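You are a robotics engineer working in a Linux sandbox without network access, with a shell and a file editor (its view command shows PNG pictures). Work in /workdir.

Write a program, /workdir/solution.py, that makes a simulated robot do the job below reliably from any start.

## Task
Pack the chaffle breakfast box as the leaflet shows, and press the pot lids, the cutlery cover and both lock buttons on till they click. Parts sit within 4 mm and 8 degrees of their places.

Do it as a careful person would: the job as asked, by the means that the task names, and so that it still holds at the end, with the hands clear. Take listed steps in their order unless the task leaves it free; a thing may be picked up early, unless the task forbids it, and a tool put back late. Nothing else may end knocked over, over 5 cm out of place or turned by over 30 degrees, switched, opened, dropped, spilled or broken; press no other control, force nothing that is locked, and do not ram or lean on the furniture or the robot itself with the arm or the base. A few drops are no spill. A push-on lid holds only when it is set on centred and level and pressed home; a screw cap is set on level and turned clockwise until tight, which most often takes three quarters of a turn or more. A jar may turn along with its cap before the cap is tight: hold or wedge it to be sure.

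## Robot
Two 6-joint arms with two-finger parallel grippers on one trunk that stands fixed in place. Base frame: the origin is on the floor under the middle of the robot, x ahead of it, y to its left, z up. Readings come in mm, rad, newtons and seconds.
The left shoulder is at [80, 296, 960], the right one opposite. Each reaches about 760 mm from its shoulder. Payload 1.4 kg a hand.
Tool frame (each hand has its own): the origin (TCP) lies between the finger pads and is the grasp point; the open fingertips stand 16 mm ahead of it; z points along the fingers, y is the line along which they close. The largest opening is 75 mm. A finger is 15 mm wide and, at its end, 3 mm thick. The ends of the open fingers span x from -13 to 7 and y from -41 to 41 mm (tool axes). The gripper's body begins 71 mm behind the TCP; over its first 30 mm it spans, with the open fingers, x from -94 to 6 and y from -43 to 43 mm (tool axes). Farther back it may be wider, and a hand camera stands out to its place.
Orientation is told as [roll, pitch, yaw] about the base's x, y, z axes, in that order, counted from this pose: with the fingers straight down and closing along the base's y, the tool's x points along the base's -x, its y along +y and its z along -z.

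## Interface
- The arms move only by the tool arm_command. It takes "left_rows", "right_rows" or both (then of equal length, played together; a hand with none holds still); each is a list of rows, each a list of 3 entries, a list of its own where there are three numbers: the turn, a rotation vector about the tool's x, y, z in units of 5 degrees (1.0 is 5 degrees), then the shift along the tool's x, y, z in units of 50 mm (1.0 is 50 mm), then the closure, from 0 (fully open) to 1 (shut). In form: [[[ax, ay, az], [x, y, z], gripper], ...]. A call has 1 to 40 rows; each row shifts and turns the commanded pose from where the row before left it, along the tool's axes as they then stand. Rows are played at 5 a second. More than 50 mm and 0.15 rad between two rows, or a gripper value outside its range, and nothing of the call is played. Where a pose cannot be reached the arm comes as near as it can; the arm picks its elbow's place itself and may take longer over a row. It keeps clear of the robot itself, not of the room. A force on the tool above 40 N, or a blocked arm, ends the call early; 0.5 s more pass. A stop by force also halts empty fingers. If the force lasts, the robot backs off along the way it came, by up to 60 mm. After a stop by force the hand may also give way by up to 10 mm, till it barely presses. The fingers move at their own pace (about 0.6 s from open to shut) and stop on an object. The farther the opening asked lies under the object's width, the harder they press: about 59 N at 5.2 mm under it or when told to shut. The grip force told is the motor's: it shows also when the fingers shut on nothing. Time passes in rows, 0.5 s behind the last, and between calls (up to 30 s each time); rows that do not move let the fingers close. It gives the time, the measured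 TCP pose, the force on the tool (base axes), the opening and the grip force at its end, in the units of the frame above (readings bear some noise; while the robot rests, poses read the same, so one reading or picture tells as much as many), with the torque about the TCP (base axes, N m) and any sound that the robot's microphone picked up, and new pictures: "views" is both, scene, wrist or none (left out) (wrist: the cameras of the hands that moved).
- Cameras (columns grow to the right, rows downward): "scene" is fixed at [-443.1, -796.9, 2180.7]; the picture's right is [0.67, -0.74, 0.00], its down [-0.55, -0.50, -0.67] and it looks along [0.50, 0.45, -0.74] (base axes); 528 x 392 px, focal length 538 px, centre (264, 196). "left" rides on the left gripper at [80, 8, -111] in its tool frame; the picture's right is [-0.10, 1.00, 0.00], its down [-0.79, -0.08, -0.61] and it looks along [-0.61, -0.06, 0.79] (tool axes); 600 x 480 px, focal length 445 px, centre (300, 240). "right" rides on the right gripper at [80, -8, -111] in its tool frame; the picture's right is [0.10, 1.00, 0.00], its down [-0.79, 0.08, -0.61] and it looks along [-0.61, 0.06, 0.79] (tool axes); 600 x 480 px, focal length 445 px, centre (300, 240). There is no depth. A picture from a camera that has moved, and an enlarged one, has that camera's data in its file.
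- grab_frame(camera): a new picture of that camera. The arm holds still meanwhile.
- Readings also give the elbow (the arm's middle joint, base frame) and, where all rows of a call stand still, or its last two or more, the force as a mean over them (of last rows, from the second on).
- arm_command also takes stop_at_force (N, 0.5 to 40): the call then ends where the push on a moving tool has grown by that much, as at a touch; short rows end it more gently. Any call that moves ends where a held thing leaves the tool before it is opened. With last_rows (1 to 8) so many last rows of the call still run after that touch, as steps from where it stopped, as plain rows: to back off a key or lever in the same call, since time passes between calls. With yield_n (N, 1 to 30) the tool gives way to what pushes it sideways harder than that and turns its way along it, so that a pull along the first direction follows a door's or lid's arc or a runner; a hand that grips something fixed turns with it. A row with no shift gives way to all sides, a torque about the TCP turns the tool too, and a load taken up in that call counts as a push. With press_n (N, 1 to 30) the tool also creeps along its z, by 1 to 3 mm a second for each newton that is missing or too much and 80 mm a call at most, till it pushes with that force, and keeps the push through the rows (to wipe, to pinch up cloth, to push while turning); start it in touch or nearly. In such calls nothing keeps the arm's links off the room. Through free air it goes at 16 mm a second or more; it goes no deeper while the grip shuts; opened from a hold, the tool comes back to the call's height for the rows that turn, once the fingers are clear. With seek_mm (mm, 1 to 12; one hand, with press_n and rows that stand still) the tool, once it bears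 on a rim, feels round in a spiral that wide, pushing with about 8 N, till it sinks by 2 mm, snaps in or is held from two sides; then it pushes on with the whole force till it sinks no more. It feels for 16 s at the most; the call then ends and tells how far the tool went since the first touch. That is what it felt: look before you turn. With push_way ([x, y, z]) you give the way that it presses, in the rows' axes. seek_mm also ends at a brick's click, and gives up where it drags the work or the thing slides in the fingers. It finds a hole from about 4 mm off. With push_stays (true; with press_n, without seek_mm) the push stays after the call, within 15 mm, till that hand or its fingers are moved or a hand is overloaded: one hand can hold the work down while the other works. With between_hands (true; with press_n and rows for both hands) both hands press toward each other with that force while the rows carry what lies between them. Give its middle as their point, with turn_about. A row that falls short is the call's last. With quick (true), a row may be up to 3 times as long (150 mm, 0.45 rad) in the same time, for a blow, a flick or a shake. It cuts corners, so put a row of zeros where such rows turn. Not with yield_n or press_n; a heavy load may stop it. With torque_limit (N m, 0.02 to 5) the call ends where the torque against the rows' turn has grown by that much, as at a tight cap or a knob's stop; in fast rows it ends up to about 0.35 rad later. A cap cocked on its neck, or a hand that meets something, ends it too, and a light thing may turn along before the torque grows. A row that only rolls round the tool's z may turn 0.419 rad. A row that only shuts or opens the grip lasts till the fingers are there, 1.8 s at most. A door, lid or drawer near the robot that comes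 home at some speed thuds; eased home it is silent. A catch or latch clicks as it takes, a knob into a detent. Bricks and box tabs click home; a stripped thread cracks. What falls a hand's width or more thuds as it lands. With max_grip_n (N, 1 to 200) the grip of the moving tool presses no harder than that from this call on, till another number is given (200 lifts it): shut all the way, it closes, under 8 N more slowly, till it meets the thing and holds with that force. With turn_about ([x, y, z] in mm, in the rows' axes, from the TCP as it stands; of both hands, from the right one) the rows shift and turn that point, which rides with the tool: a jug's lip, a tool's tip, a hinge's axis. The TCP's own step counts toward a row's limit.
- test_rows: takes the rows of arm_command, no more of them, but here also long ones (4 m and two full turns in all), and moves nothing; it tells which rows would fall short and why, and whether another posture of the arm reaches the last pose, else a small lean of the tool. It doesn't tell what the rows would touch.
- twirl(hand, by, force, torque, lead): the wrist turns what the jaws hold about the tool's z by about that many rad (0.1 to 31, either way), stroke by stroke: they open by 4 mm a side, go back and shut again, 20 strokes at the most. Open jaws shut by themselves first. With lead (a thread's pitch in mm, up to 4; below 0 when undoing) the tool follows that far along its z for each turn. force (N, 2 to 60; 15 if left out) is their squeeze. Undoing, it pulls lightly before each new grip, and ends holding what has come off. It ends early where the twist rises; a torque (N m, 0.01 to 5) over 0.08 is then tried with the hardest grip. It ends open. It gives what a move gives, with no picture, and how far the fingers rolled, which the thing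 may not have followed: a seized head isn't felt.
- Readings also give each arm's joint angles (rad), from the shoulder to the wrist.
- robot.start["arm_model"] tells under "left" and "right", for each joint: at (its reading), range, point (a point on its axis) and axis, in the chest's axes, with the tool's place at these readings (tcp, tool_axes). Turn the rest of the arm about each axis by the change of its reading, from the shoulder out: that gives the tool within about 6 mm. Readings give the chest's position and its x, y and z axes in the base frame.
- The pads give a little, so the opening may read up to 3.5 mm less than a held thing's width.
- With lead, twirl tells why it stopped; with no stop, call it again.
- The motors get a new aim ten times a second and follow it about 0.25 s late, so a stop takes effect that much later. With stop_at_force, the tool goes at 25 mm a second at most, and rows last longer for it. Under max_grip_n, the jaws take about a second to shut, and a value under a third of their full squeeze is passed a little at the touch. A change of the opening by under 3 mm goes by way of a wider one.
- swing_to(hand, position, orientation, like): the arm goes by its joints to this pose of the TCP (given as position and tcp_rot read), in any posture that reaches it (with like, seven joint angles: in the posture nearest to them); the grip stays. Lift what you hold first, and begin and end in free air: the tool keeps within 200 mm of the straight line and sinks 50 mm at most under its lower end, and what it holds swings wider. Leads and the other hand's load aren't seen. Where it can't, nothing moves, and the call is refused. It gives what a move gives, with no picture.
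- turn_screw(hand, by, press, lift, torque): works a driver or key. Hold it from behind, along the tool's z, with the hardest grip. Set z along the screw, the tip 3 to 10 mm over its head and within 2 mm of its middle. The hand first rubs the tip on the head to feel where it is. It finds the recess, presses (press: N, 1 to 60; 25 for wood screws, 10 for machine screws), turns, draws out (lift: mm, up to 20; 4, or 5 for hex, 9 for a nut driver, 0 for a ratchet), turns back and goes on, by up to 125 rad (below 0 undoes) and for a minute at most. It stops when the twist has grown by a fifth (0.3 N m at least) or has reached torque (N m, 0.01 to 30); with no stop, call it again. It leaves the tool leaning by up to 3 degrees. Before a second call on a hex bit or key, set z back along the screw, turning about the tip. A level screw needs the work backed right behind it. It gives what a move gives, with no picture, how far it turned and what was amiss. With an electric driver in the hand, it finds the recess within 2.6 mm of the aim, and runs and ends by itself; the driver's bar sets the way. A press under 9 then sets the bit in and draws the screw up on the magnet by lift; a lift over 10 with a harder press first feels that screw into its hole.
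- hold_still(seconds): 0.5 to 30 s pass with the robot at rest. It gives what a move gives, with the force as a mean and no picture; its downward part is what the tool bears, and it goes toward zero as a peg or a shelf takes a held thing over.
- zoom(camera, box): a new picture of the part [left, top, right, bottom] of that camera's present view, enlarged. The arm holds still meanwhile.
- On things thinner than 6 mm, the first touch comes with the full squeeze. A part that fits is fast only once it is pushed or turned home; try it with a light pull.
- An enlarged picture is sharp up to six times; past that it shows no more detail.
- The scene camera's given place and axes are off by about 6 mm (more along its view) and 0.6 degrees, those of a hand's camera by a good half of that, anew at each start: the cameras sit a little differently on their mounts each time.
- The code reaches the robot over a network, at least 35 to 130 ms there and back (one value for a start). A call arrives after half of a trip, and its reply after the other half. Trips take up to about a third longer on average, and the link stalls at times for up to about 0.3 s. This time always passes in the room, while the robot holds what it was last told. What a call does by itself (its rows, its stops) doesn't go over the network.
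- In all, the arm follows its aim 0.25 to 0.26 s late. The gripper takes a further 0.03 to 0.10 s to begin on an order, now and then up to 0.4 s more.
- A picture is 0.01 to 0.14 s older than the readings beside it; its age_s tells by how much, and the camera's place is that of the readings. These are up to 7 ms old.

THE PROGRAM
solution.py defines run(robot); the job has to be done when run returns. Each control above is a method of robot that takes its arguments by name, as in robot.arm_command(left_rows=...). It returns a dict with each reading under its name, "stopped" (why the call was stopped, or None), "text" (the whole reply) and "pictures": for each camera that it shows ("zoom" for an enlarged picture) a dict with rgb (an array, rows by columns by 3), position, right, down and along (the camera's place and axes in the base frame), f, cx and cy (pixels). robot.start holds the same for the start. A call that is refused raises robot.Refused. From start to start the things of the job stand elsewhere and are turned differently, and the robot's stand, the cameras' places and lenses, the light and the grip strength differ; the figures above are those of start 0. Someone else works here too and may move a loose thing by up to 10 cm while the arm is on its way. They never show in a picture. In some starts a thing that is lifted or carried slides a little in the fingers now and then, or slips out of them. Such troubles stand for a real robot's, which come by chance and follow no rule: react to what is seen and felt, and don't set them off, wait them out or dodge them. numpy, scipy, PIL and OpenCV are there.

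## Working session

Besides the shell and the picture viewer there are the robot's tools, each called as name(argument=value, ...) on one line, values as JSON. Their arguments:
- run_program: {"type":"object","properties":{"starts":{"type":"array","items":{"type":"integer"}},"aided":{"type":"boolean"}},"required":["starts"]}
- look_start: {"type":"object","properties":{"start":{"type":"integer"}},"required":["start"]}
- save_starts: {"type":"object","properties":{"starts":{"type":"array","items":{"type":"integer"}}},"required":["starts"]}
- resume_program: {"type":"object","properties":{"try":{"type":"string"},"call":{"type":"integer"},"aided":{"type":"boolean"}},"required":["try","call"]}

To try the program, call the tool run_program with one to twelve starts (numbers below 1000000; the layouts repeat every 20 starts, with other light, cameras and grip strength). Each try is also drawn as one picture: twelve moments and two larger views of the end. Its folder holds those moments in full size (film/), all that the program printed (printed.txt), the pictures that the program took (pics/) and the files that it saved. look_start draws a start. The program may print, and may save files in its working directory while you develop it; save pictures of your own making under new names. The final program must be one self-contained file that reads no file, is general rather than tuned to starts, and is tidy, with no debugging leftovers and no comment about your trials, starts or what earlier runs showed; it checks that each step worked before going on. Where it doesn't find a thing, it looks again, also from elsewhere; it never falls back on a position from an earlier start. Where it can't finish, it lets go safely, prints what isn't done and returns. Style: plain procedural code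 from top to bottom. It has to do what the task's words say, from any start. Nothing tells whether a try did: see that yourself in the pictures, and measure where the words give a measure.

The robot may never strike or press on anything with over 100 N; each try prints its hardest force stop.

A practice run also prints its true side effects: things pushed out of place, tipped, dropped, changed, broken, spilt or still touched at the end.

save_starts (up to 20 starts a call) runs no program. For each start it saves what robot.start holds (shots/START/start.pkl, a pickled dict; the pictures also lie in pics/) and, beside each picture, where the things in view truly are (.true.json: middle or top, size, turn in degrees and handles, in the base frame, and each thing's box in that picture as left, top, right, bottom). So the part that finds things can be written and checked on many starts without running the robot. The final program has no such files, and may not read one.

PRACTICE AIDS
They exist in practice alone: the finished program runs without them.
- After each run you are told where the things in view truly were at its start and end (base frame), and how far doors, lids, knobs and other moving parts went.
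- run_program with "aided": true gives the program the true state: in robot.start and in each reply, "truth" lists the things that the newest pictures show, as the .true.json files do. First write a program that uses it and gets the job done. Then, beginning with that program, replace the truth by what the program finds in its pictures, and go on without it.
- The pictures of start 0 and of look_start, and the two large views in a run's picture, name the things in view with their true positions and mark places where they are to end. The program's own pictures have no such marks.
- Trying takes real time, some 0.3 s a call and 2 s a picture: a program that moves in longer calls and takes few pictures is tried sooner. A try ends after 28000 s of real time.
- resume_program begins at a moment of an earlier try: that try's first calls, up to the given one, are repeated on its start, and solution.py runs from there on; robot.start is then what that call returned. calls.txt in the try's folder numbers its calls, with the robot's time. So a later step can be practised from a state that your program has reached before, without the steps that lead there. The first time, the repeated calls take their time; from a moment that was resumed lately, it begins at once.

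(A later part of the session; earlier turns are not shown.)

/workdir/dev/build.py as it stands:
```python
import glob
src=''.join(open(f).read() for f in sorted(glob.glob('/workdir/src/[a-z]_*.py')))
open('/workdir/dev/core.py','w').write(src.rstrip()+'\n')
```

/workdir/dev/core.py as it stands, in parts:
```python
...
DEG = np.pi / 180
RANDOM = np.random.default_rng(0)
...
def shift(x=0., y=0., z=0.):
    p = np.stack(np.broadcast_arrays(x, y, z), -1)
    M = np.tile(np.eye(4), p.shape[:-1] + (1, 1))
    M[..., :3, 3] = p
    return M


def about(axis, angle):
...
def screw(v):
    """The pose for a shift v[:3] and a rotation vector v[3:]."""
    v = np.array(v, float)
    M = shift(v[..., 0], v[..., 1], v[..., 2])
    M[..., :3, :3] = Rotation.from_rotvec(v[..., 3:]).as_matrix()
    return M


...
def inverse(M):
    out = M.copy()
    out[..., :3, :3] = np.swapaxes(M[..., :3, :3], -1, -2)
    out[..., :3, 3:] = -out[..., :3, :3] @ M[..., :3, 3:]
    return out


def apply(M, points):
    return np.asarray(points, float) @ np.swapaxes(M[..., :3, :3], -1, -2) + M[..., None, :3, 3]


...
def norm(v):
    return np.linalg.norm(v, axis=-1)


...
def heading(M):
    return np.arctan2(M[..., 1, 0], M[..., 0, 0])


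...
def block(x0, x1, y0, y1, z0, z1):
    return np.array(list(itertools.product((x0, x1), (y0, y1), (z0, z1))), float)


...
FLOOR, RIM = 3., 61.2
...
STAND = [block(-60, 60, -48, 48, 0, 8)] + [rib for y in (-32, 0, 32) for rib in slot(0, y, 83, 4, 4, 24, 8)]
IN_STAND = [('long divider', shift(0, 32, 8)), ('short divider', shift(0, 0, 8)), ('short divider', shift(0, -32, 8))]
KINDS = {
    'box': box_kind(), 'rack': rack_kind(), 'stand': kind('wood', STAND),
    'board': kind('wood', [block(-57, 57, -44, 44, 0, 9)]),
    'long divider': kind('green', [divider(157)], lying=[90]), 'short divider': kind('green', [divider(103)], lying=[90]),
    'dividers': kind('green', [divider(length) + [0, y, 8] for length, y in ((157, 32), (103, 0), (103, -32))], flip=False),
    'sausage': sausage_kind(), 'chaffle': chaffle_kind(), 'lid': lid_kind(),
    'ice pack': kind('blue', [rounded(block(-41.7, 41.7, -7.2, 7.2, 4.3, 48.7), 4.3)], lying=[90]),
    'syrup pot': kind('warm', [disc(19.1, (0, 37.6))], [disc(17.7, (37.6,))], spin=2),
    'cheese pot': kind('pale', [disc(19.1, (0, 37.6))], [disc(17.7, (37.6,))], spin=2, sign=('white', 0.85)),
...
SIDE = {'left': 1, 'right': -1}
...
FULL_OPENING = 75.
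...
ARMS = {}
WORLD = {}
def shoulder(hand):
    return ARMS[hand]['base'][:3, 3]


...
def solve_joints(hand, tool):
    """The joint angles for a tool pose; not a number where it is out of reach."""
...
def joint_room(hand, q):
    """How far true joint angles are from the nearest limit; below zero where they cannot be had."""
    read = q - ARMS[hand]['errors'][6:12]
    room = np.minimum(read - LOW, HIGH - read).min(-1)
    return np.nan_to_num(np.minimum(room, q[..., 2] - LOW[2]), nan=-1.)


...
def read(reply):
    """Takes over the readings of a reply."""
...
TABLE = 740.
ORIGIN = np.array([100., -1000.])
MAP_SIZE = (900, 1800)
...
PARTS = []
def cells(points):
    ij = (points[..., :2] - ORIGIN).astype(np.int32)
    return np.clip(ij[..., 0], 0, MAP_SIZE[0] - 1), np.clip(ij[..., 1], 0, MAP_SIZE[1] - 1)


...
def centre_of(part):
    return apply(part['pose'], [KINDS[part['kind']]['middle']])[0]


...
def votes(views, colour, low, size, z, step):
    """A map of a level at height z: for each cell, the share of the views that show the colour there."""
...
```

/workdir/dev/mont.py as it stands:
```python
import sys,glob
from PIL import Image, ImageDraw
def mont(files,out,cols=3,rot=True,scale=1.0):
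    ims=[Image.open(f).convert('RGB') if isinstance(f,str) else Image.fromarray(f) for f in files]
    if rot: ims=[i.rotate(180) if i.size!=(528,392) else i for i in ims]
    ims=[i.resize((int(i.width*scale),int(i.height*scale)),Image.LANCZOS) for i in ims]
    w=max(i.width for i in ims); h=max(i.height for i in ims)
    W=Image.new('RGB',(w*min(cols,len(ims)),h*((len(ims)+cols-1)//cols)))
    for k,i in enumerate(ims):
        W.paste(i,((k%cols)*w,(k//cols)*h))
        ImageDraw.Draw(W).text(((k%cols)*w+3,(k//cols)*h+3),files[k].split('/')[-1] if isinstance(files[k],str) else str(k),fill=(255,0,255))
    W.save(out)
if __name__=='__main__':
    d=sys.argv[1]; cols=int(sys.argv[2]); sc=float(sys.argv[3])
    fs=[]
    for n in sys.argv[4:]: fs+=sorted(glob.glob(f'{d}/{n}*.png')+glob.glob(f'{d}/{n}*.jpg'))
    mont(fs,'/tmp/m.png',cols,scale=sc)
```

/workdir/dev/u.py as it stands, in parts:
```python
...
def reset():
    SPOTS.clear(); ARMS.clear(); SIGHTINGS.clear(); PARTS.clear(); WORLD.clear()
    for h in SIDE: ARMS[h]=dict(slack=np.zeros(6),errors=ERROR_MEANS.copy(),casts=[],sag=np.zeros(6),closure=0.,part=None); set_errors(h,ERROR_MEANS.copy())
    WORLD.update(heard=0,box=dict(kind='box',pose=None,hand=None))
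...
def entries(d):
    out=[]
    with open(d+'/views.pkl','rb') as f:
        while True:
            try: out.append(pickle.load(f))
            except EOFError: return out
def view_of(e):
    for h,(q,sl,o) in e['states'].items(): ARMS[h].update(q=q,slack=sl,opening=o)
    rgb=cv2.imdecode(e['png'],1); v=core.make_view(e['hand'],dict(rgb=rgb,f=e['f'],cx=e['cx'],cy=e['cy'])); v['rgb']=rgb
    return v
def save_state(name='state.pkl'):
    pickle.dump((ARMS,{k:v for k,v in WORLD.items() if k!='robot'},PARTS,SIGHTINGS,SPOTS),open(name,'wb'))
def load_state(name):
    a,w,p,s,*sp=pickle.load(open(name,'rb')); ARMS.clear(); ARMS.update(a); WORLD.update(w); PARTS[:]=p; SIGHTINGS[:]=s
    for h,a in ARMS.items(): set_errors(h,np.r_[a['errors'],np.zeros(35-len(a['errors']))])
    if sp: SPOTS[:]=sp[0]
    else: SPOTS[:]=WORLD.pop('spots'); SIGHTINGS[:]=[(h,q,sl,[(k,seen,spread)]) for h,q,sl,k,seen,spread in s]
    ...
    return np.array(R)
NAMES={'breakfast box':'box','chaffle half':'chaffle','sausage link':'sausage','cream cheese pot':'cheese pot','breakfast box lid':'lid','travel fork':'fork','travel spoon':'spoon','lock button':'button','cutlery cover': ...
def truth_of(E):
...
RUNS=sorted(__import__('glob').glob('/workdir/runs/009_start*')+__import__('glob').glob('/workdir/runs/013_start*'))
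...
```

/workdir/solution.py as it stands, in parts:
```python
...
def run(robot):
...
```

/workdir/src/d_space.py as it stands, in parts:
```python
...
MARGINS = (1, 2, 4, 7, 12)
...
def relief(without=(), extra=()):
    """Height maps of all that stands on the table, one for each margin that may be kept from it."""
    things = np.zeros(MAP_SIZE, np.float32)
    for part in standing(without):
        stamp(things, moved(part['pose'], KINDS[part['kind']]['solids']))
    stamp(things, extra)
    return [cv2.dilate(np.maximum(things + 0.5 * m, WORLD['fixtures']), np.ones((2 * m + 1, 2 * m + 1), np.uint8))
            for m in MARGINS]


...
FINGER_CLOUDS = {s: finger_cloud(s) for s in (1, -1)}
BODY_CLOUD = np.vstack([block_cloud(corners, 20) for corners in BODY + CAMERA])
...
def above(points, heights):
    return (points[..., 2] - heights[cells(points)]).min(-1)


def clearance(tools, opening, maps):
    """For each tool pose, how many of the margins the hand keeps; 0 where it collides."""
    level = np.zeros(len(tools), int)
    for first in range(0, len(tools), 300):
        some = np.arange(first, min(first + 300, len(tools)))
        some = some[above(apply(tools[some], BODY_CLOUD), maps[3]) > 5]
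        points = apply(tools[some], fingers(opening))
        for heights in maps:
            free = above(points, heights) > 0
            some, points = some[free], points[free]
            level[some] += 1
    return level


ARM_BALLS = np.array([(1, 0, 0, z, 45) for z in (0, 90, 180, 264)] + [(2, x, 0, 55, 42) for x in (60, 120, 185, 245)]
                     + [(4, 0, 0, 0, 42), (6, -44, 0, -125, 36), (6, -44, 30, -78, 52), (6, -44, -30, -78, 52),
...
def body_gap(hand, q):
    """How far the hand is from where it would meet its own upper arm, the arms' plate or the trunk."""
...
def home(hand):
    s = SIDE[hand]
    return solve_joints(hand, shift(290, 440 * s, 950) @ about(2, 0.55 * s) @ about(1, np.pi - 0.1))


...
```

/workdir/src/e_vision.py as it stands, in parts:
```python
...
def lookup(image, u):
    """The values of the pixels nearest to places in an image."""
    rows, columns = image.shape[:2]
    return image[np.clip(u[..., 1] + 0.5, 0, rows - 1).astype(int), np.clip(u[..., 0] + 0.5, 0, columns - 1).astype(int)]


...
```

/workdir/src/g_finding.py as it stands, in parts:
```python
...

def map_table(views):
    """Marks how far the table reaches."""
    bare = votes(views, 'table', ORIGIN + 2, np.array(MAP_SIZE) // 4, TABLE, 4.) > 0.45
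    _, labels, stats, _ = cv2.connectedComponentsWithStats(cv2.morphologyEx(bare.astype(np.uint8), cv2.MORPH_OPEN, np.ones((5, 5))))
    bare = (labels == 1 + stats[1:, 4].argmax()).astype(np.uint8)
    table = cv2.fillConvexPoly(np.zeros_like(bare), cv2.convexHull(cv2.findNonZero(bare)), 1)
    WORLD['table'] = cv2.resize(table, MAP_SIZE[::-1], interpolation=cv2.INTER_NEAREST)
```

View /tmp/m.png

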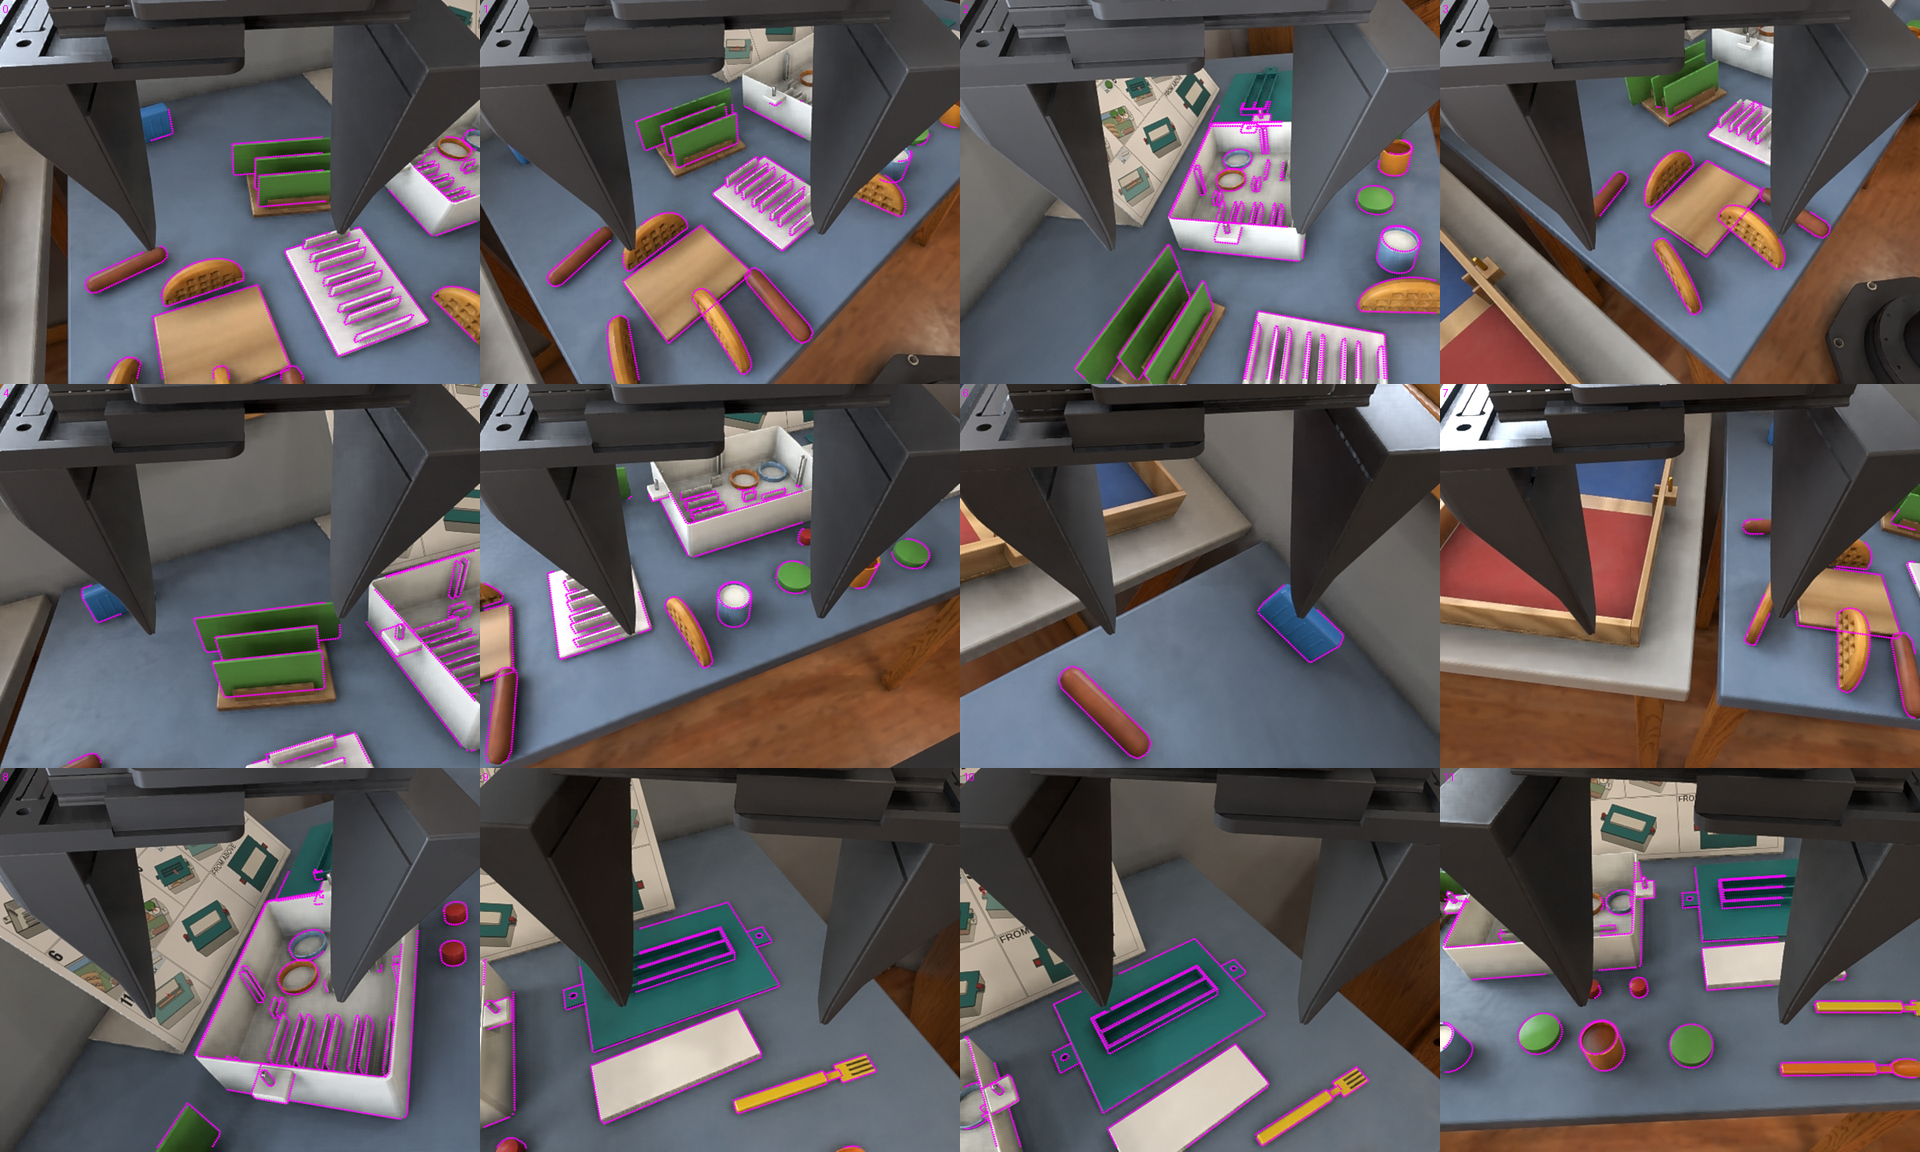

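```bash
cd /workdir
cd dev; cat > m1.py <<'E'
from u import *
ims=[]
for d in [RUNS[i] for i in (0,1,2,3,9,11)]:
    reset(); load_state(d+'/state3.pkl'); V=[view_of(e) for e in entries(d) if e['tag']=='survey']
    sz=np.array(MAP_SIZE)//2
    bare=votes(V,'table',ORIGIN+1,sz,TABLE,2.); pale=votes(V,'white',ORIGIN+1,sz,TABLE,2.)
    im=np.dstack([pale*255,bare*255,WORLD['table'][::2,::2]*120]).astype(np.uint8).copy()
    for p in PARTS:
        i,j=cells(apply(p['pose'],KINDS[p['kind']]['hull'])); cv2.polylines(im,[cv2.convexHull(np.c_[j,i]//2)],True,(255,0,255))
    for x in range(200,1000,100): cv2.line(im,(0,(x-100)//2),(900,(x-100)//2),(90,90,90))
    for y in range(-800,800,200): cv2.line(im,((y+1000)//2,0),((y+1000)//2,450),(90,90,90) if y else (255,255,255))
    ims.append(im[40:,80:]); print(d[-7:],[(p['kind'],p['pose'][:2,3].round(),round(heading(p['pose'])/DEG)) for p in PARTS if p['kind'] in('box','rack','board','button','pot lid','cover')])
mont(ims,'/tmp/m.png',2)
E
python3 m1.py | sed 's/array//g'
```

```text
start17 [('box', ([ 527., -163.]), 89), ('rack', ([392.,  90.]), 90), ('cover', ([ 410., -477.]), -87), ('board', ([367., 257.]), -88), ('pot lid', ([ 297., -205.]), -172), ('pot lid', ([267., -94.]), -2), ('button', ([ 384., -298.]), -59), ('button', ([ 364., -194.]), 174)]
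_start3 [('box', ([550., -44.]), -89), ('rack', ([442., 193.]), -90), ('cover', ([ 461., -318.]), 92), ('board', ([429., 349.]), 89), ('pot lid', ([ 358., -215.]), -157), ('pot lid', ([382., -49.]), -33), ('button', ([ 435., -156.]), -175), ('button', ([436., -98.]), -9)]
_start9 [('box', ([ 515., -343.]), -89), ('rack', ([ 393., -112.]), 90), ('cover', ([ 404., -682.]), 90), ('board', ([384.,  44.]), 90), ('pot lid', ([ 363., -252.]), 8), ('pot lid', ([ 362., -491.]), 162), ('button', ([ 344., -803.]), 179), ('button', ([ 414., -569.]), -17)]
_start0 [('box', ([562.,   8.]), -94), ('rack', ([449., 237.]), -84), ('cover', ([ 449., -373.]), 90), ('board', ([416., 419.]), 83), ('pot lid', ([335.,  89.]), -8), ('pot lid', ([ 411., -190.]), -161), ('button', ([ 343., -255.]), 4), ('button', ([411., -64.]), 162)]
_start6 [('box', ([574.,   3.]), -85), ('rack', ([444., 242.]), 90), ('cover', ([ 457., -312.]), -86), ('board', ([433., 398.]), 90), ('pot lid', ([387., -59.]), -155), ('pot lid', ([ 402., -181.]), 44), ('button', ([443., -83.]), 53), ('button', ([ 479., -435.]), 29)]
_start8 [('box', ([557.,   0.]), -87), ('rack', ([486., 247.]), -101), ('cover', ([ 463., -332.]), 92), ('board', ([462., 436.]), 75), ('pot lid', ([396., 123.]), 170), ('pot lid', ([353.,  44.]), 144), ('button', ([ 457., -170.]), -172), ('button', ([423., -89.]), -7)]
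```

View /tmp/m.png

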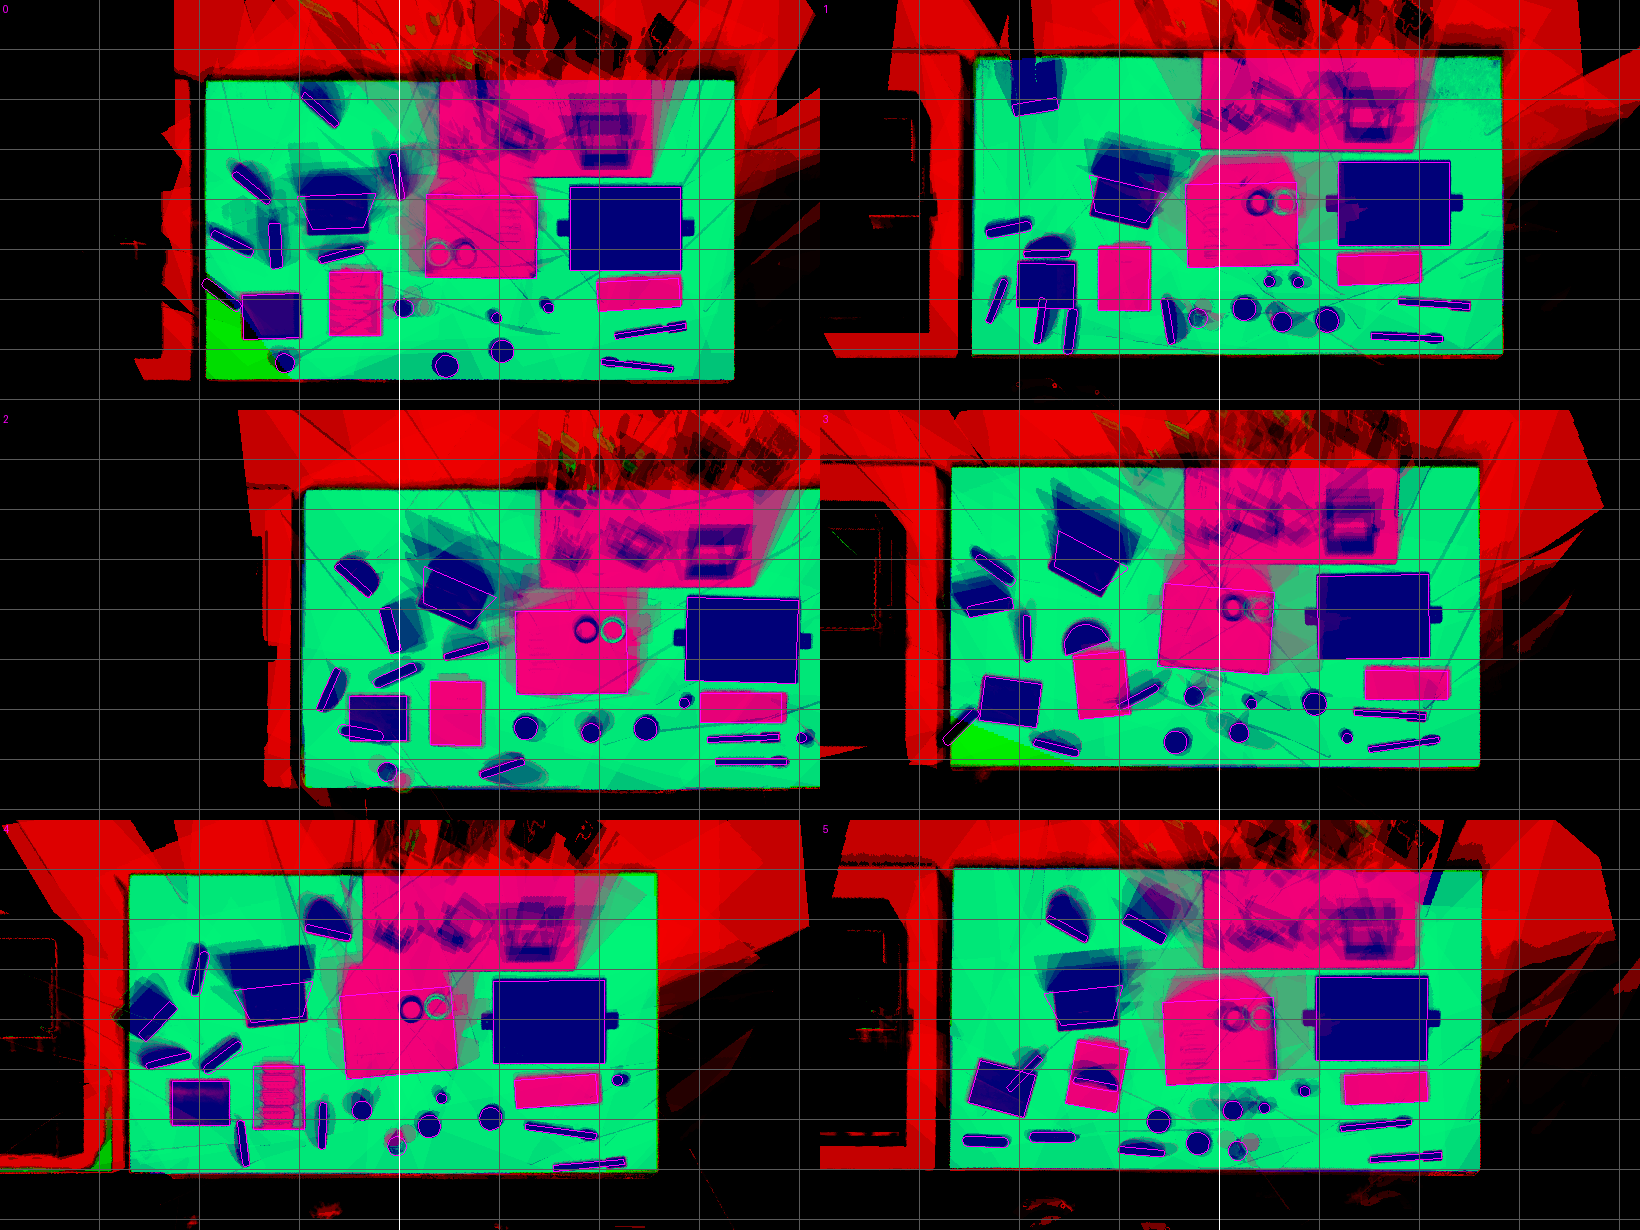

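```bash
cd /workdir; python3 - <<'E'
s=open('src/g_finding.py').read()
a=s.index('def map_table')
s=s[:a]+'''def patches(mask, opened=1, closed=1):
    """The connected patches of a mask, the largest first."""
    mask = cv2.morphologyEx(mask.astype(np.uint8), cv2.MORPH_CLOSE, np.ones((closed, closed)))
    _, labels, stats, _ = cv2.connectedComponentsWithStats(cv2.morphologyEx(mask, cv2.MORPH_OPEN, np.ones((opened, opened))))
    return [labels == 1 + k for k in np.argsort(-stats[1:, 4])[:12]]


def map_table(views):
    """Marks how far the table reaches, and how high the leaflet and the surroundings may be."""
    step, box = 4, WORLD['box']['pose'][:2, 3]
    bare, pale = (votes(views, colour, ORIGIN + step / 2, np.array(MAP_SIZE) // step, TABLE, step) for colour in ('table', 'white'))
    x, y = np.indices(bare.shape) * step + ORIGIN[:, None, None] + step / 2
    top = patches(bare > 0.45, opened=3, closed=7)[0]
    (front, back), (right, left) = (np.percentile(v[top], (0.3, 99.7)) for v in (x, y))
    table = (x > front) & (x < back) & (y > right) & (y < left)
    heights = np.maximum(np.clip(0.8 * np.maximum(y - left - 15, right - 15 - y), 0, 110), np.clip(8 * (x - back - 5), 0, 300))
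    for leaflet in patches(table & (pale > 0.3) & (bare < 0.15) & (x > box[0] + 130), opened=5, closed=15)[:1]:
        across = np.flatnonzero(leaflet.sum(0) > 0.4 * leaflet.sum(0).max())
        foot = np.percentile([x[(bare[:, k] > 0.5) & (x[:, k] < back - 80), k].max(initial=front) for k in across], 80)
        beside = np.maximum(y[0, across[0]] - y, y - y[0, across[-1]])
        heights = np.maximum(heights, np.where((x > foot + 8) & (beside < 4), np.minimum(1.4 * (x - foot), 300), 0))
    WORLD['table'], WORLD['fixtures'] = (np.kron(v, np.ones((step, step))).astype(kind) for v, kind in ((table, bool), (TABLE + heights, np.float32)))
'''
open('src/g_finding.py','w').write(s)

s=open('src/d_space.py').read()
a=s.index('def clearance'); b=s.index('ARM_BALLS =')
s=s[:a]+'''def hand_points(tools, openings, stride=1):
    """Points of the fingers at each tool pose and opening."""
    apart = tools[:, None, :3, 1] * openings[:, None, None] / 2
    return np.concatenate([apply(tools, FINGER_CLOUDS[s][::stride]) + s * apart for s in (1, -1)], 1)


def clearance(tools, openings, maps, most=1500):
    """For tool poses in order of their worth, how many of the margins the hand keeps; 0 where it collides."""
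    level = np.zeros(len(tools), int)
    for first in range(0, len(tools), 500):
        some = np.arange(first, min(first + 500, len(tools)))
        some = some[above(hand_points(tools[some], openings[some], 29), maps[0]) > 0]
        for stride in (11, 1):
            some = some[above(apply(tools[some], BODY_CLOUD[::stride]), maps[3]) > 3]
        most -= len(some)
        points = hand_points(tools[some], openings[some])
        heights, (i, j) = points[..., 2], cells(points)
        for margin in maps:
            free = (heights > margin[i, j]).all(1)
            some, heights, i, j = some[free], heights[free], i[free], j[free]
            level[some] += 1
        if most < 0:
            break
    return level


'''+s[b:]
s=s.replace("""    return [cv2.dilate(np.maximum(things + 0.5 * m, WORLD['fixtures']), np.ones((2 * m + 1, 2 * m + 1), np.uint8))
            for m in MARGINS]""","""    return [cv2.dilate(np.maximum(things + 0.5 * m, WORLD['fixtures']), np.ones((2 * m + 1, 2 * m + 1), np.uint8))
            for m in MARGINS]""")
open('src/d_space.py','w').write(s)
E
cat > src/h_grips.py <<'E'


# ---------------------------------------------------------------- choosing grips

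PAD = np.array([(x, 0, z) for z in np.arange(14, -11, -2.5) for x in np.arange(3, max(-13, 0.92 * z - 19), -2.5)])
FACE_CENTRE = np.array([100, 70])


def pinch(width, corners, enough, frame=np.eye(4), merit=0.):
    """Two opposite faces of a part, across the y of a frame; enough is the area (mm2) that holds well."""
    face = np.zeros(2 * FACE_CENTRE[::-1], np.float32)
    cv2.fillConvexPoly(face, cv2.convexHull(np.round(corners + FACE_CENTRE).astype(np.int32)), 1)
    return dict(width=width, face=cv2.blur(face, (3, 3)), points=cv2.findNonZero(face)[:, 0] - FACE_CENTRE,
                enough=enough, frame=frame, merit=merit)


def area(x0, x1, z0, z1):
    return block(x0, x1, 0, 0, z0, z1)[:, ::2]


def lying_pinch(height, length, thick):
    """Across the height of a plate that has fallen over."""
    return pinch(height, area(-length / 2, length / 2, -thick / 2, thick / 2), 10 * thick, shift(z=height / 2) @ about(0, np.pi / 2), -1.)


PINCHES = {
    'long divider': [pinch(3, area(-77, 77, 2, 53), 200), lying_pinch(54, 150, 6)],
    'short divider': [pinch(3, area(-50, 50, 2, 53), 200), lying_pinch(54, 96, 6)],
    'chaffle': [pinch(12.8, 43 * np.c_[np.cos(np.linspace(0, np.pi)), np.sin(np.linspace(0, np.pi))], 170), lying_pinch(46.4, 12, 9)],
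    'ice pack': [pinch(23, area(-42, 42, 4, 49), 120), lying_pinch(53, 80, 13)],
    'sausage': [pinch(19.8, area(-36, 36, 8, 12), 50)],
    'syrup pot': [pinch(38.2, area(-2, 2, 1, 37), 70)], 'cheese pot': [pinch(38.2, area(-2, 2, 1, 37), 70)],
    'pot lid': [pinch(45.2, area(-2, 2, 1, 9), 32)], 'button': [pinch(20, area(-2, 2, 1, 12), 42)],
    'fork': [pinch(10.8, area(-65, 18, 2, 8), 50)], 'spoon': [pinch(10.8, area(-65, 18, 2, 8), 50)],
    'cover': [pinch(57.2, area(-78, 78, 1, 11), 90)],
    'lid': [pinch(49.6, area(-75, 75, 5, 16), 100), pinch(2.6, area(-60, 60, 5, 16), 100, shift(y=23.5), -1.)],
    'box': [pinch(2.5, area(-95, 95, 30, 61), 220, shift(y=s * 81.5)) for s in (1, -1)]
    + [pinch(2.5, area(-70, 70, 30, 61), 220, shift(x=s * 109.7) @ about(2, np.pi / 2)) for s in (1, -1)]}
SLANTED = {'long divider': 0.9, 'short divider': 0.9, 'chaffle': 1.2, 'ice pack': 1.2, 'lid': 0.15, 'cover': 0.15, 'fork': 0.3, 'spoon': 0.3}
LEVEL_MERIT = np.array([-np.inf, 0, 1.4, 2.3, 2.8, 3.])
HOVER = 45.


def hold_merit(name, which, grips):
    """How well tool poses, in the part's frame, bring both pads onto the faces of the pinches they belong to."""
    merit = np.full(len(grips), -np.inf)
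    for k, faces in enumerate(PINCHES[name]):
        local = inverse(faces['frame']) @ grips[which == k]
        pads, across = apply(local, PAD), local[:, None, :3, 1]
        hits = [pads + across * (s * faces['width'] / 2 - pads[..., 1:2]) / across[..., 1:2] for s in (1, -1)]
        touch = [lookup(faces['face'], hit[..., ::2] + FACE_CENTRE) for hit in hits]
        hold = np.minimum(*(t.sum(1) for t in touch)) * 6.25 / faces['enough'] / abs(across[:, 0, 1]) ** 2
        middle = (touch[0][..., None] * hits[0] + touch[1][..., None] * hits[1]).sum(1) / (touch[0] + touch[1] + 1e-6).sum(1)[:, None]
        lever = abs(middle[:, 0] - apply(inverse(faces['frame']), [KINDS[name]['middle']])[0, 0])
        merit[which == k] = np.where(hold > 0.3, faces['merit'] + 4 * np.minimum(hold, 1) - lever / 30, -np.inf)
    return merit


def widths_of(name, which):
    return np.array([faces['width'] for faces in PINCHES[name]])[which]


def draw_grips(name, count):
    """Tool poses in the part's frame that hold it, and the pinch that each belongs to."""
    which = RANDOM.integers(len(PINCHES[name]), size=6 * count)
    grips = about(1, np.pi + RANDOM.uniform(-1.3, 1.3, len(which)) * RANDOM.choice([0.3, 1], len(which)))
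    grips = grips @ about(2, RANDOM.choice([0, np.pi], len(which))) @ shift(*-PAD[RANDOM.integers(len(PAD) // 2, size=len(which))].T)
    for k, faces in enumerate(PINCHES[name]):
        x, z = faces['points'][RANDOM.integers(len(faces['points']), size=(2, (which == k).sum()))].T
        grips[which == k] = faces['frame'] @ shift(x[:, 0], 0, z.max(1)) @ grips[which == k]
    good = np.flatnonzero(np.isfinite(hold_merit(name, which, grips)))[:count]
    return which[good], grips[good]


def comfort(hand, tools):
    """How easily the arm takes tool poses: 1 with room to spare, below 0 where it cannot."""
    q = solve_joints(hand, tools)
    reach = 516 * (np.cos(0.09) - np.cos((np.nan_to_num(q[..., 2]) - 0.24) / 2))
    return np.minimum(np.minimum(joint_room(hand, q) / 0.15, reach / 20), 1)


def rate(hand, tools, openings, worth, maps, lift):
    """Marks for tool poses at which to take or leave a part, coming from and going to a height above."""
    shape, tools, openings = worth.shape, tools.reshape(-1, 4, 4), np.broadcast_to(openings, worth.shape).ravel()
    marks, worth = np.full(len(tools), -np.inf), worth.ravel() - np.arccos(np.clip(-tools[:, 2, 2], -1, 1)) ** 2
    some = np.flatnonzero(np.isfinite(worth) & (tools[:, 2, 2] < -0.25))
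    for height in (0, lift):
        ease = comfort(hand, shift(z=height) @ tools[some])
        worth[some] += ease
        some = some[ease > 0.15]
    some = some[np.argsort(-worth[some] + RANDOM.normal(size=len(some)))]
    marks[some] = worth[some] + LEVEL_MERIT[clearance(tools[some], openings[some], maps)]
    some = some[np.isfinite(marks[some])]
    marks[some[body_gap(hand, solve_joints(hand, tools[some])) < 0]] = -np.inf
    return marks.reshape(shape)


def turn_of(name, numbers):
    """The turns that leave a part alike, chosen by numbers from 0 to 1."""
    alike = KINDS[name]['alike']
    return alike[(numbers % 1 * len(alike)).astype(int)]


def taking(part):
    """The task of picking a part up. A way of doing it: the part's turn, two slants of the hand, the opening."""
    name, maps = part['kind'], relief()
    most = SLANTED.get(name, 0.)

    def tools_for(which, grips, ways):
        slants = most * (2 * ways[:, 1:3].clip(0, 1) - 1) ** 3
        grips = grips[:, None] @ about(0, slants[:, 0]) @ about(2, slants[:, 1])
        spare = 7 + 22 * ways[:, 3].clip(0, 1) + 35 * norm(slants)
        return grips, part['pose'] @ turn_of(name, ways[:, 0]) @ grips, np.minimum(widths_of(name, which)[:, None] + spare, FULL_OPENING)

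    def judge(hand, which, grips, ways):
        slanted, tools, openings = tools_for(which, grips, ways)
        across = (inverse(grips)[:, None] @ slanted)[..., 1, 1]
        tipping = abs(tools[..., 2, 1] - (part['pose'] @ turn_of(name, ways[:, 0]) @ grips[:, None])[..., 2, 1])
        worth = -3 * np.arccos(across.clip(-1, 1)) - (6 if 'divider' in name else 2) * tipping - openings / 60
        worth[(across < 0.4) | (comfort(hand, tools) < 0.15)] = -np.inf
        i, j = np.nonzero(np.isfinite(worth) & (across < 0.998))
        worth[i, j] += np.minimum(hold_merit(name, which[i], slanted[i, j]) - hold_merit(name, which, grips)[i], 0)
        return rate(hand, tools, openings, worth, maps, HOVER)
    return dict(judge=judge, tools=tools_for, size=4)


DROPS = {'sausage': 8, 'ice pack': 26, 'fork': 9, 'spoon': 9, 'chaffle': 8}


def seating(part, seat):
    """The task of setting a part into its seat. A way of doing it: the part's turn and the height to let go from."""
    name, maps = part['kind'], relief([part])
    lift = max(25., TABLE + RIM + 14 - seat[2, 3])

    def poses_for(ways):
        return shift(z=DROPS.get(name, 0) * (1.3 * ways[:, 1] - 0.3).clip(0, 1)) @ seat @ turn_of(name, ways[:, 0])

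    def judge(hand, which, grips, ways):
        poses = poses_for(ways)
        worth = np.tile(-0.15 * (apply(poses, [KINDS[name]['middle']]) - apply(seat, [KINDS[name]['middle']]))[:, 0, 2], (len(grips), 1))
        return rate(hand, poses @ grips[:, None], widths_of(name, which)[:, None] + 4, worth, maps, lift)
    return dict(judge=judge, poses=poses_for, size=2, lift=lift)


def best_ways(hand, task, which, grips, ways=None, rounds=1, count=100):
    """For each grip the best way of doing a task, and its mark; good ways are varied from round to round."""
    for turn in range(rounds):
        fresh = RANDOM.random((count, task['size']))
        if ways is not None:
            varied = np.repeat(ways, count // len(ways) + 1, 0)
            fresh = np.vstack([ways, varied + RANDOM.normal(size=varied.shape) * RANDOM.choice([0, 0.015, 0.1], varied.shape), fresh[:count // 4]])
        marks = task['judge'](hand, which, grips, fresh)
        ways = fresh[marks.argmax(1)]
    return ways, marks.max(1)


def plan_grips(hand, name, tasks, rounds=3):
    """Grips that serve for all the tasks, the best first: pinch, tool pose on the part, mark, and a way for each task."""
    which, grips = draw_grips(name, 260)
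    found, leaders = [], [None] * len(tasks)
    for turn in range(rounds + 1):
        marks, ways = hold_merit(name, which, grips), []
        for task, known in zip(tasks, leaders):
            good = np.isfinite(marks)
            if not good.any():
                break
            which, grips, marks, ways = which[good], grips[good], marks[good], [w[good] for w in ways]
            way, more = best_ways(hand, task, which, grips, known, count=200 if known is None else 28)
            marks, ways = marks + more, ways + [way]
        found += [dict(which=which[k], grip=grips[k], mark=marks[k], ways=[w[k] for w in ways]) for k in np.flatnonzero(np.isfinite(marks))]
        found.sort(key=lambda option: -option['mark'])
        if not found:
            break
        parents = [found[k] for k in (RANDOM.random(110) ** 2 * min(len(found), 14)).astype(int)]
        leaders = [np.array([option['ways'][k] for option in found[:8]]) for k in range(len(tasks))]
        which = np.array([option['which'] for option in parents])
        grips = np.array([option['grip'] for option in parents]) @ screw(RANDOM.normal(size=(110, 6)) * [5, 0, 3, 0, 0.16, 0] * 0.6 ** turn)
    return found
E
python3 dev/build.py; cd dev; cat > g1.py <<'E'
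from u import *
import sys
def prep(d):
    reset(); load_state(d+'/state3.pkl'); V=[view_of(e) for e in entries(d) if e['tag']=='survey']; map_table(V)
    D=[p for p in PARTS if p['kind']=='dividers'][0]; D['kind']='stand'
    PARTS.extend(dict(kind=k,pose=D['pose']@M,hand=None) for k,M in IN_STAND)
    for h in SIDE: ARMS[h].update(q=home(h),opening=75)
    save_state(d+'/state4.pkl')
if __name__=='__main__':
  ims=[]
  for d in RUNS:
    prep(d); m=relief()[0]; im=np.dstack([np.clip((m-740)*3,0,255),np.clip(m-740,0,255),WORLD['table']*120]).astype(np.uint8); ims.append(im[100:,150:1750])
  mont(ims,'/tmp/m.png',3,scale=.33)
E
python3 g1.py
```

```text
(no output)
```

View /tmp/m.png

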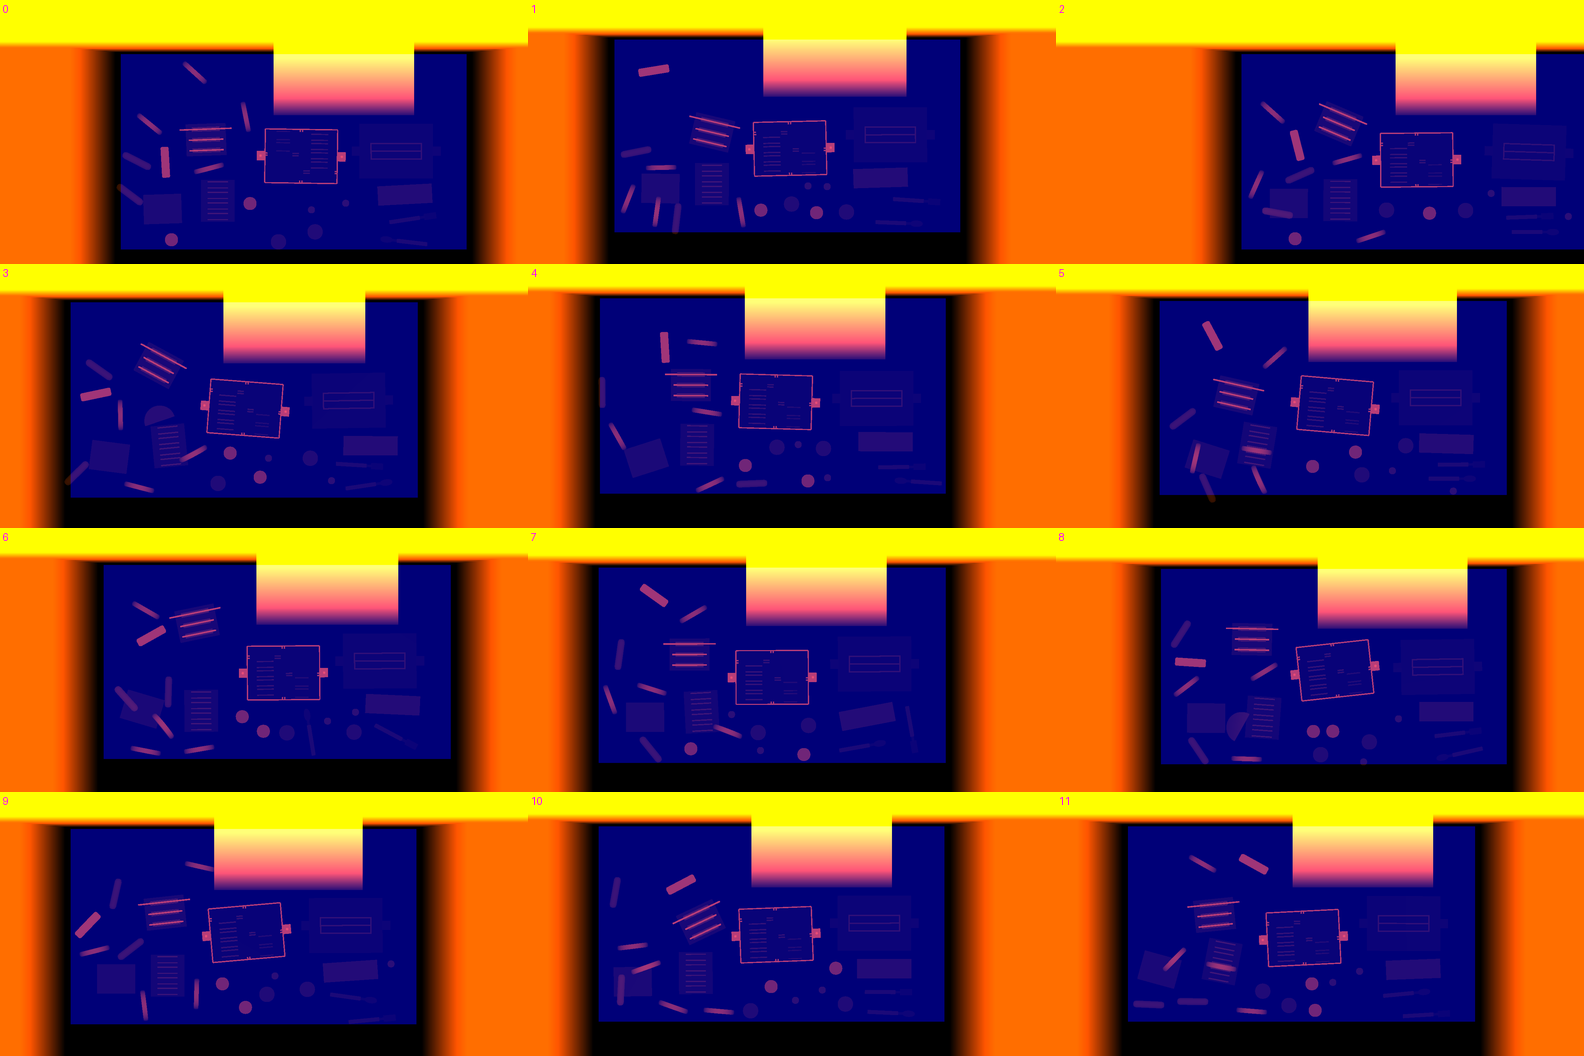

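```bash
cd /workdir/dev; cat > g2.py <<'E'
from u import *
import sys
def desc(part,task,o):
    g,t,op=task['tools'](np.array([o['which']]),o['grip'][None],o['ways'][0][None]); t=t[0,0]
    a=np.degrees(np.arccos(np.clip((inverse(o['grip'])@g[0,0])[1,1],-1,1)))
    return '%.1f(p%d lean%.0f sl%.0f roll%.0f op%.0f)'%(o['mark'],o['which'],np.degrees(np.arccos(-t[2,2])),a,np.degrees(np.arcsin(abs(t[2,1]))),op[0,0])
for d in [r for r in RUNS if len(sys.argv)<2 or r.split('start')[1] in sys.argv[1:]]:
    reset(); load_state(d+'/state4.pkl'); t0=time.time(); out=[]
    for p in PARTS:
        if p['kind'] in PINCHES:
            task=taking(p); h=min(SIDE,key=lambda h:norm(centre_of(p)-shoulder(h))); F=plan_grips(h,p['kind'],[task])
            r=norm((centre_of(p)-shoulder(h))[:2])
            if not F or F[0]['mark']<5.5: out.append('%s r%.0f %s'%(p['kind'][:7],r,desc(p,task,F[0]) if F else 'NONE'))
    print(d[-7:],'%.0fs'%(time.time()-t0),'; '.join(out))
E
python3 g2.py
```

```text
Still running in the background as job /tmp/bash_jobs.1000/e3570a1ce60a (pid 4043).
```

```bash
cat /tmp/bash_jobs.1000/e3570a1ce60a/stdout; kill -- -$(cat /tmp/bash_jobs.1000/e3570a1ce60a/pid); cd /workdir/dev; cat > p1.py <<'E'
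from u import *
import cProfile,pstats
reset(); load_state(RUNS[1]+'/state4.pkl')
def f():
  for n in ('chaffle','pot lid','long divider'):
    p=[p for p in PARTS if p['kind']==n][0]; h=min(SIDE,key=lambda h:norm(centre_of(p)-shoulder(h))); F=plan_grips(h,n,[taking(p)])
cProfile.run('f()','/tmp/p'); pstats.Stats('/tmp/p').sort_stats('cumtime').print_stats(18)
E
python3 p1.py | cut -c1-130 | tail -24
```

```text
start17 68s chaffle r729 NONE
_start3 87s ice pac r739 -0.8(p0 lean69 sl62 roll41 op75); long di r590 4.4(p0 lean21 sl21 roll21 op29)
_start9 61s 
_start0 58s sausage r644 NONE; long di r669 3.7(p0 lean58 sl35 roll0 op34); short d r640 4.4(p0 lean64 sl15 roll2 op27)
_start1 47s chaffle r708 NONE; long di r609 3.6(p0 lean26 sl26 roll26 op29); short d r577 5.2(p0 lean22 sl16 roll16 op27)
start10 46s ice pac r726 NONE; chaffle r693 NONE; long di r585 4.7(p0 lean20 sl20 roll20 op26)
_start2 41s chaffle r700 3.7(p0 lean60 sl36 roll8 op55); long di r706 -2.0(p0 lean55 sl60 roll21 op52); short d r677 -0.5(p0 lean53 sl66 roll19 op65)
_start4 39s ice pac r736 NONE; chaffle r678 NONE; long di r587 4.6(p0 lean21 sl20 roll20 op24)
_start5 34s chaffle r351 5.1(p1 lean6 sl0 roll6 op53); long di r643 2.6(p0 lean55 sl46 roll0 op59); short d r612 4.6(p0 lean46 sl22 roll7 op26)
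_start6 31s chaffle r737 NONE; long di r614 3.2(p0 lean26 sl26 roll26 op35)
_start7 31s ice pac r666 5.5(p0 lean63 sl18 roll4 op59)
_start8 48s ice pac r724 0.4(p0 lean66 sl63 roll41 op70); chaffle r710 NONE; long di r588 5.3(p0 lean47 sl32 roll0 op36)
   Ordered by: cumulative time
   List reduced from 165 to 18 due to restriction <18>

   ncalls  tottime  percall  cumtime  percall filename:lineno(function)
        1    0.000    0.000   10.535   10.535 {built-in method builtins.exec}
        1    0.001    0.001   10.535   10.535 <string>:1(<module>)
        1    0.007    0.007   10.535   10.535 /workdir/dev/p1.py:4(f)
        3    0.011    0.004    9.622    3.207 /workdir/dev/core.py:1535(plan_grips)
       12    0.007    0.001    9.324    0.777 /workdir/dev/core.py:1523(best_ways)
       12    0.156    0.013    9.311    0.776 /workdir/dev/core.py:1493(judge)
       12    0.133    0.011    7.266    0.606 /workdir/dev/core.py:1460(rate)
       12    2.607    0.217    6.392    0.533 /workdir/dev/core.py:566(clearance)
     1015    1.870    0.002    1.893    0.002 /workdir/dev/core.py:60(apply)
      120    0.753    0.006    1.844    0.015 /workdir/dev/core.py:560(hand_points)
       39    0.904    0.023    1.515    0.039 /workdir/dev/core.py:1422(hold_merit)
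      483    0.847    0.002    1.278    0.003 /workdir/dev/core.py:499(cells)
        3    0.003    0.001    0.905    0.302 /workdir/dev/core.py:1482(taking)
        3    0.231    0.077    0.902    0.301 /workdir/dev/core.py:522(relief)
       36    0.022    0.001    0.755    0.021 /workdir/dev/core.py:1453(comfort)
      180    0.288    0.002    0.682    0.004 /workdir/dev/core.py:556(above)
       48    0.351    0.007    0.647    0.013 /workdir/dev/core.py:312(solve_joints)
       75    0.290    0.004    0.461    0.006 /workdir/dev/core.py:504(stamp)

bash: kill: (-4043) - No such process
```

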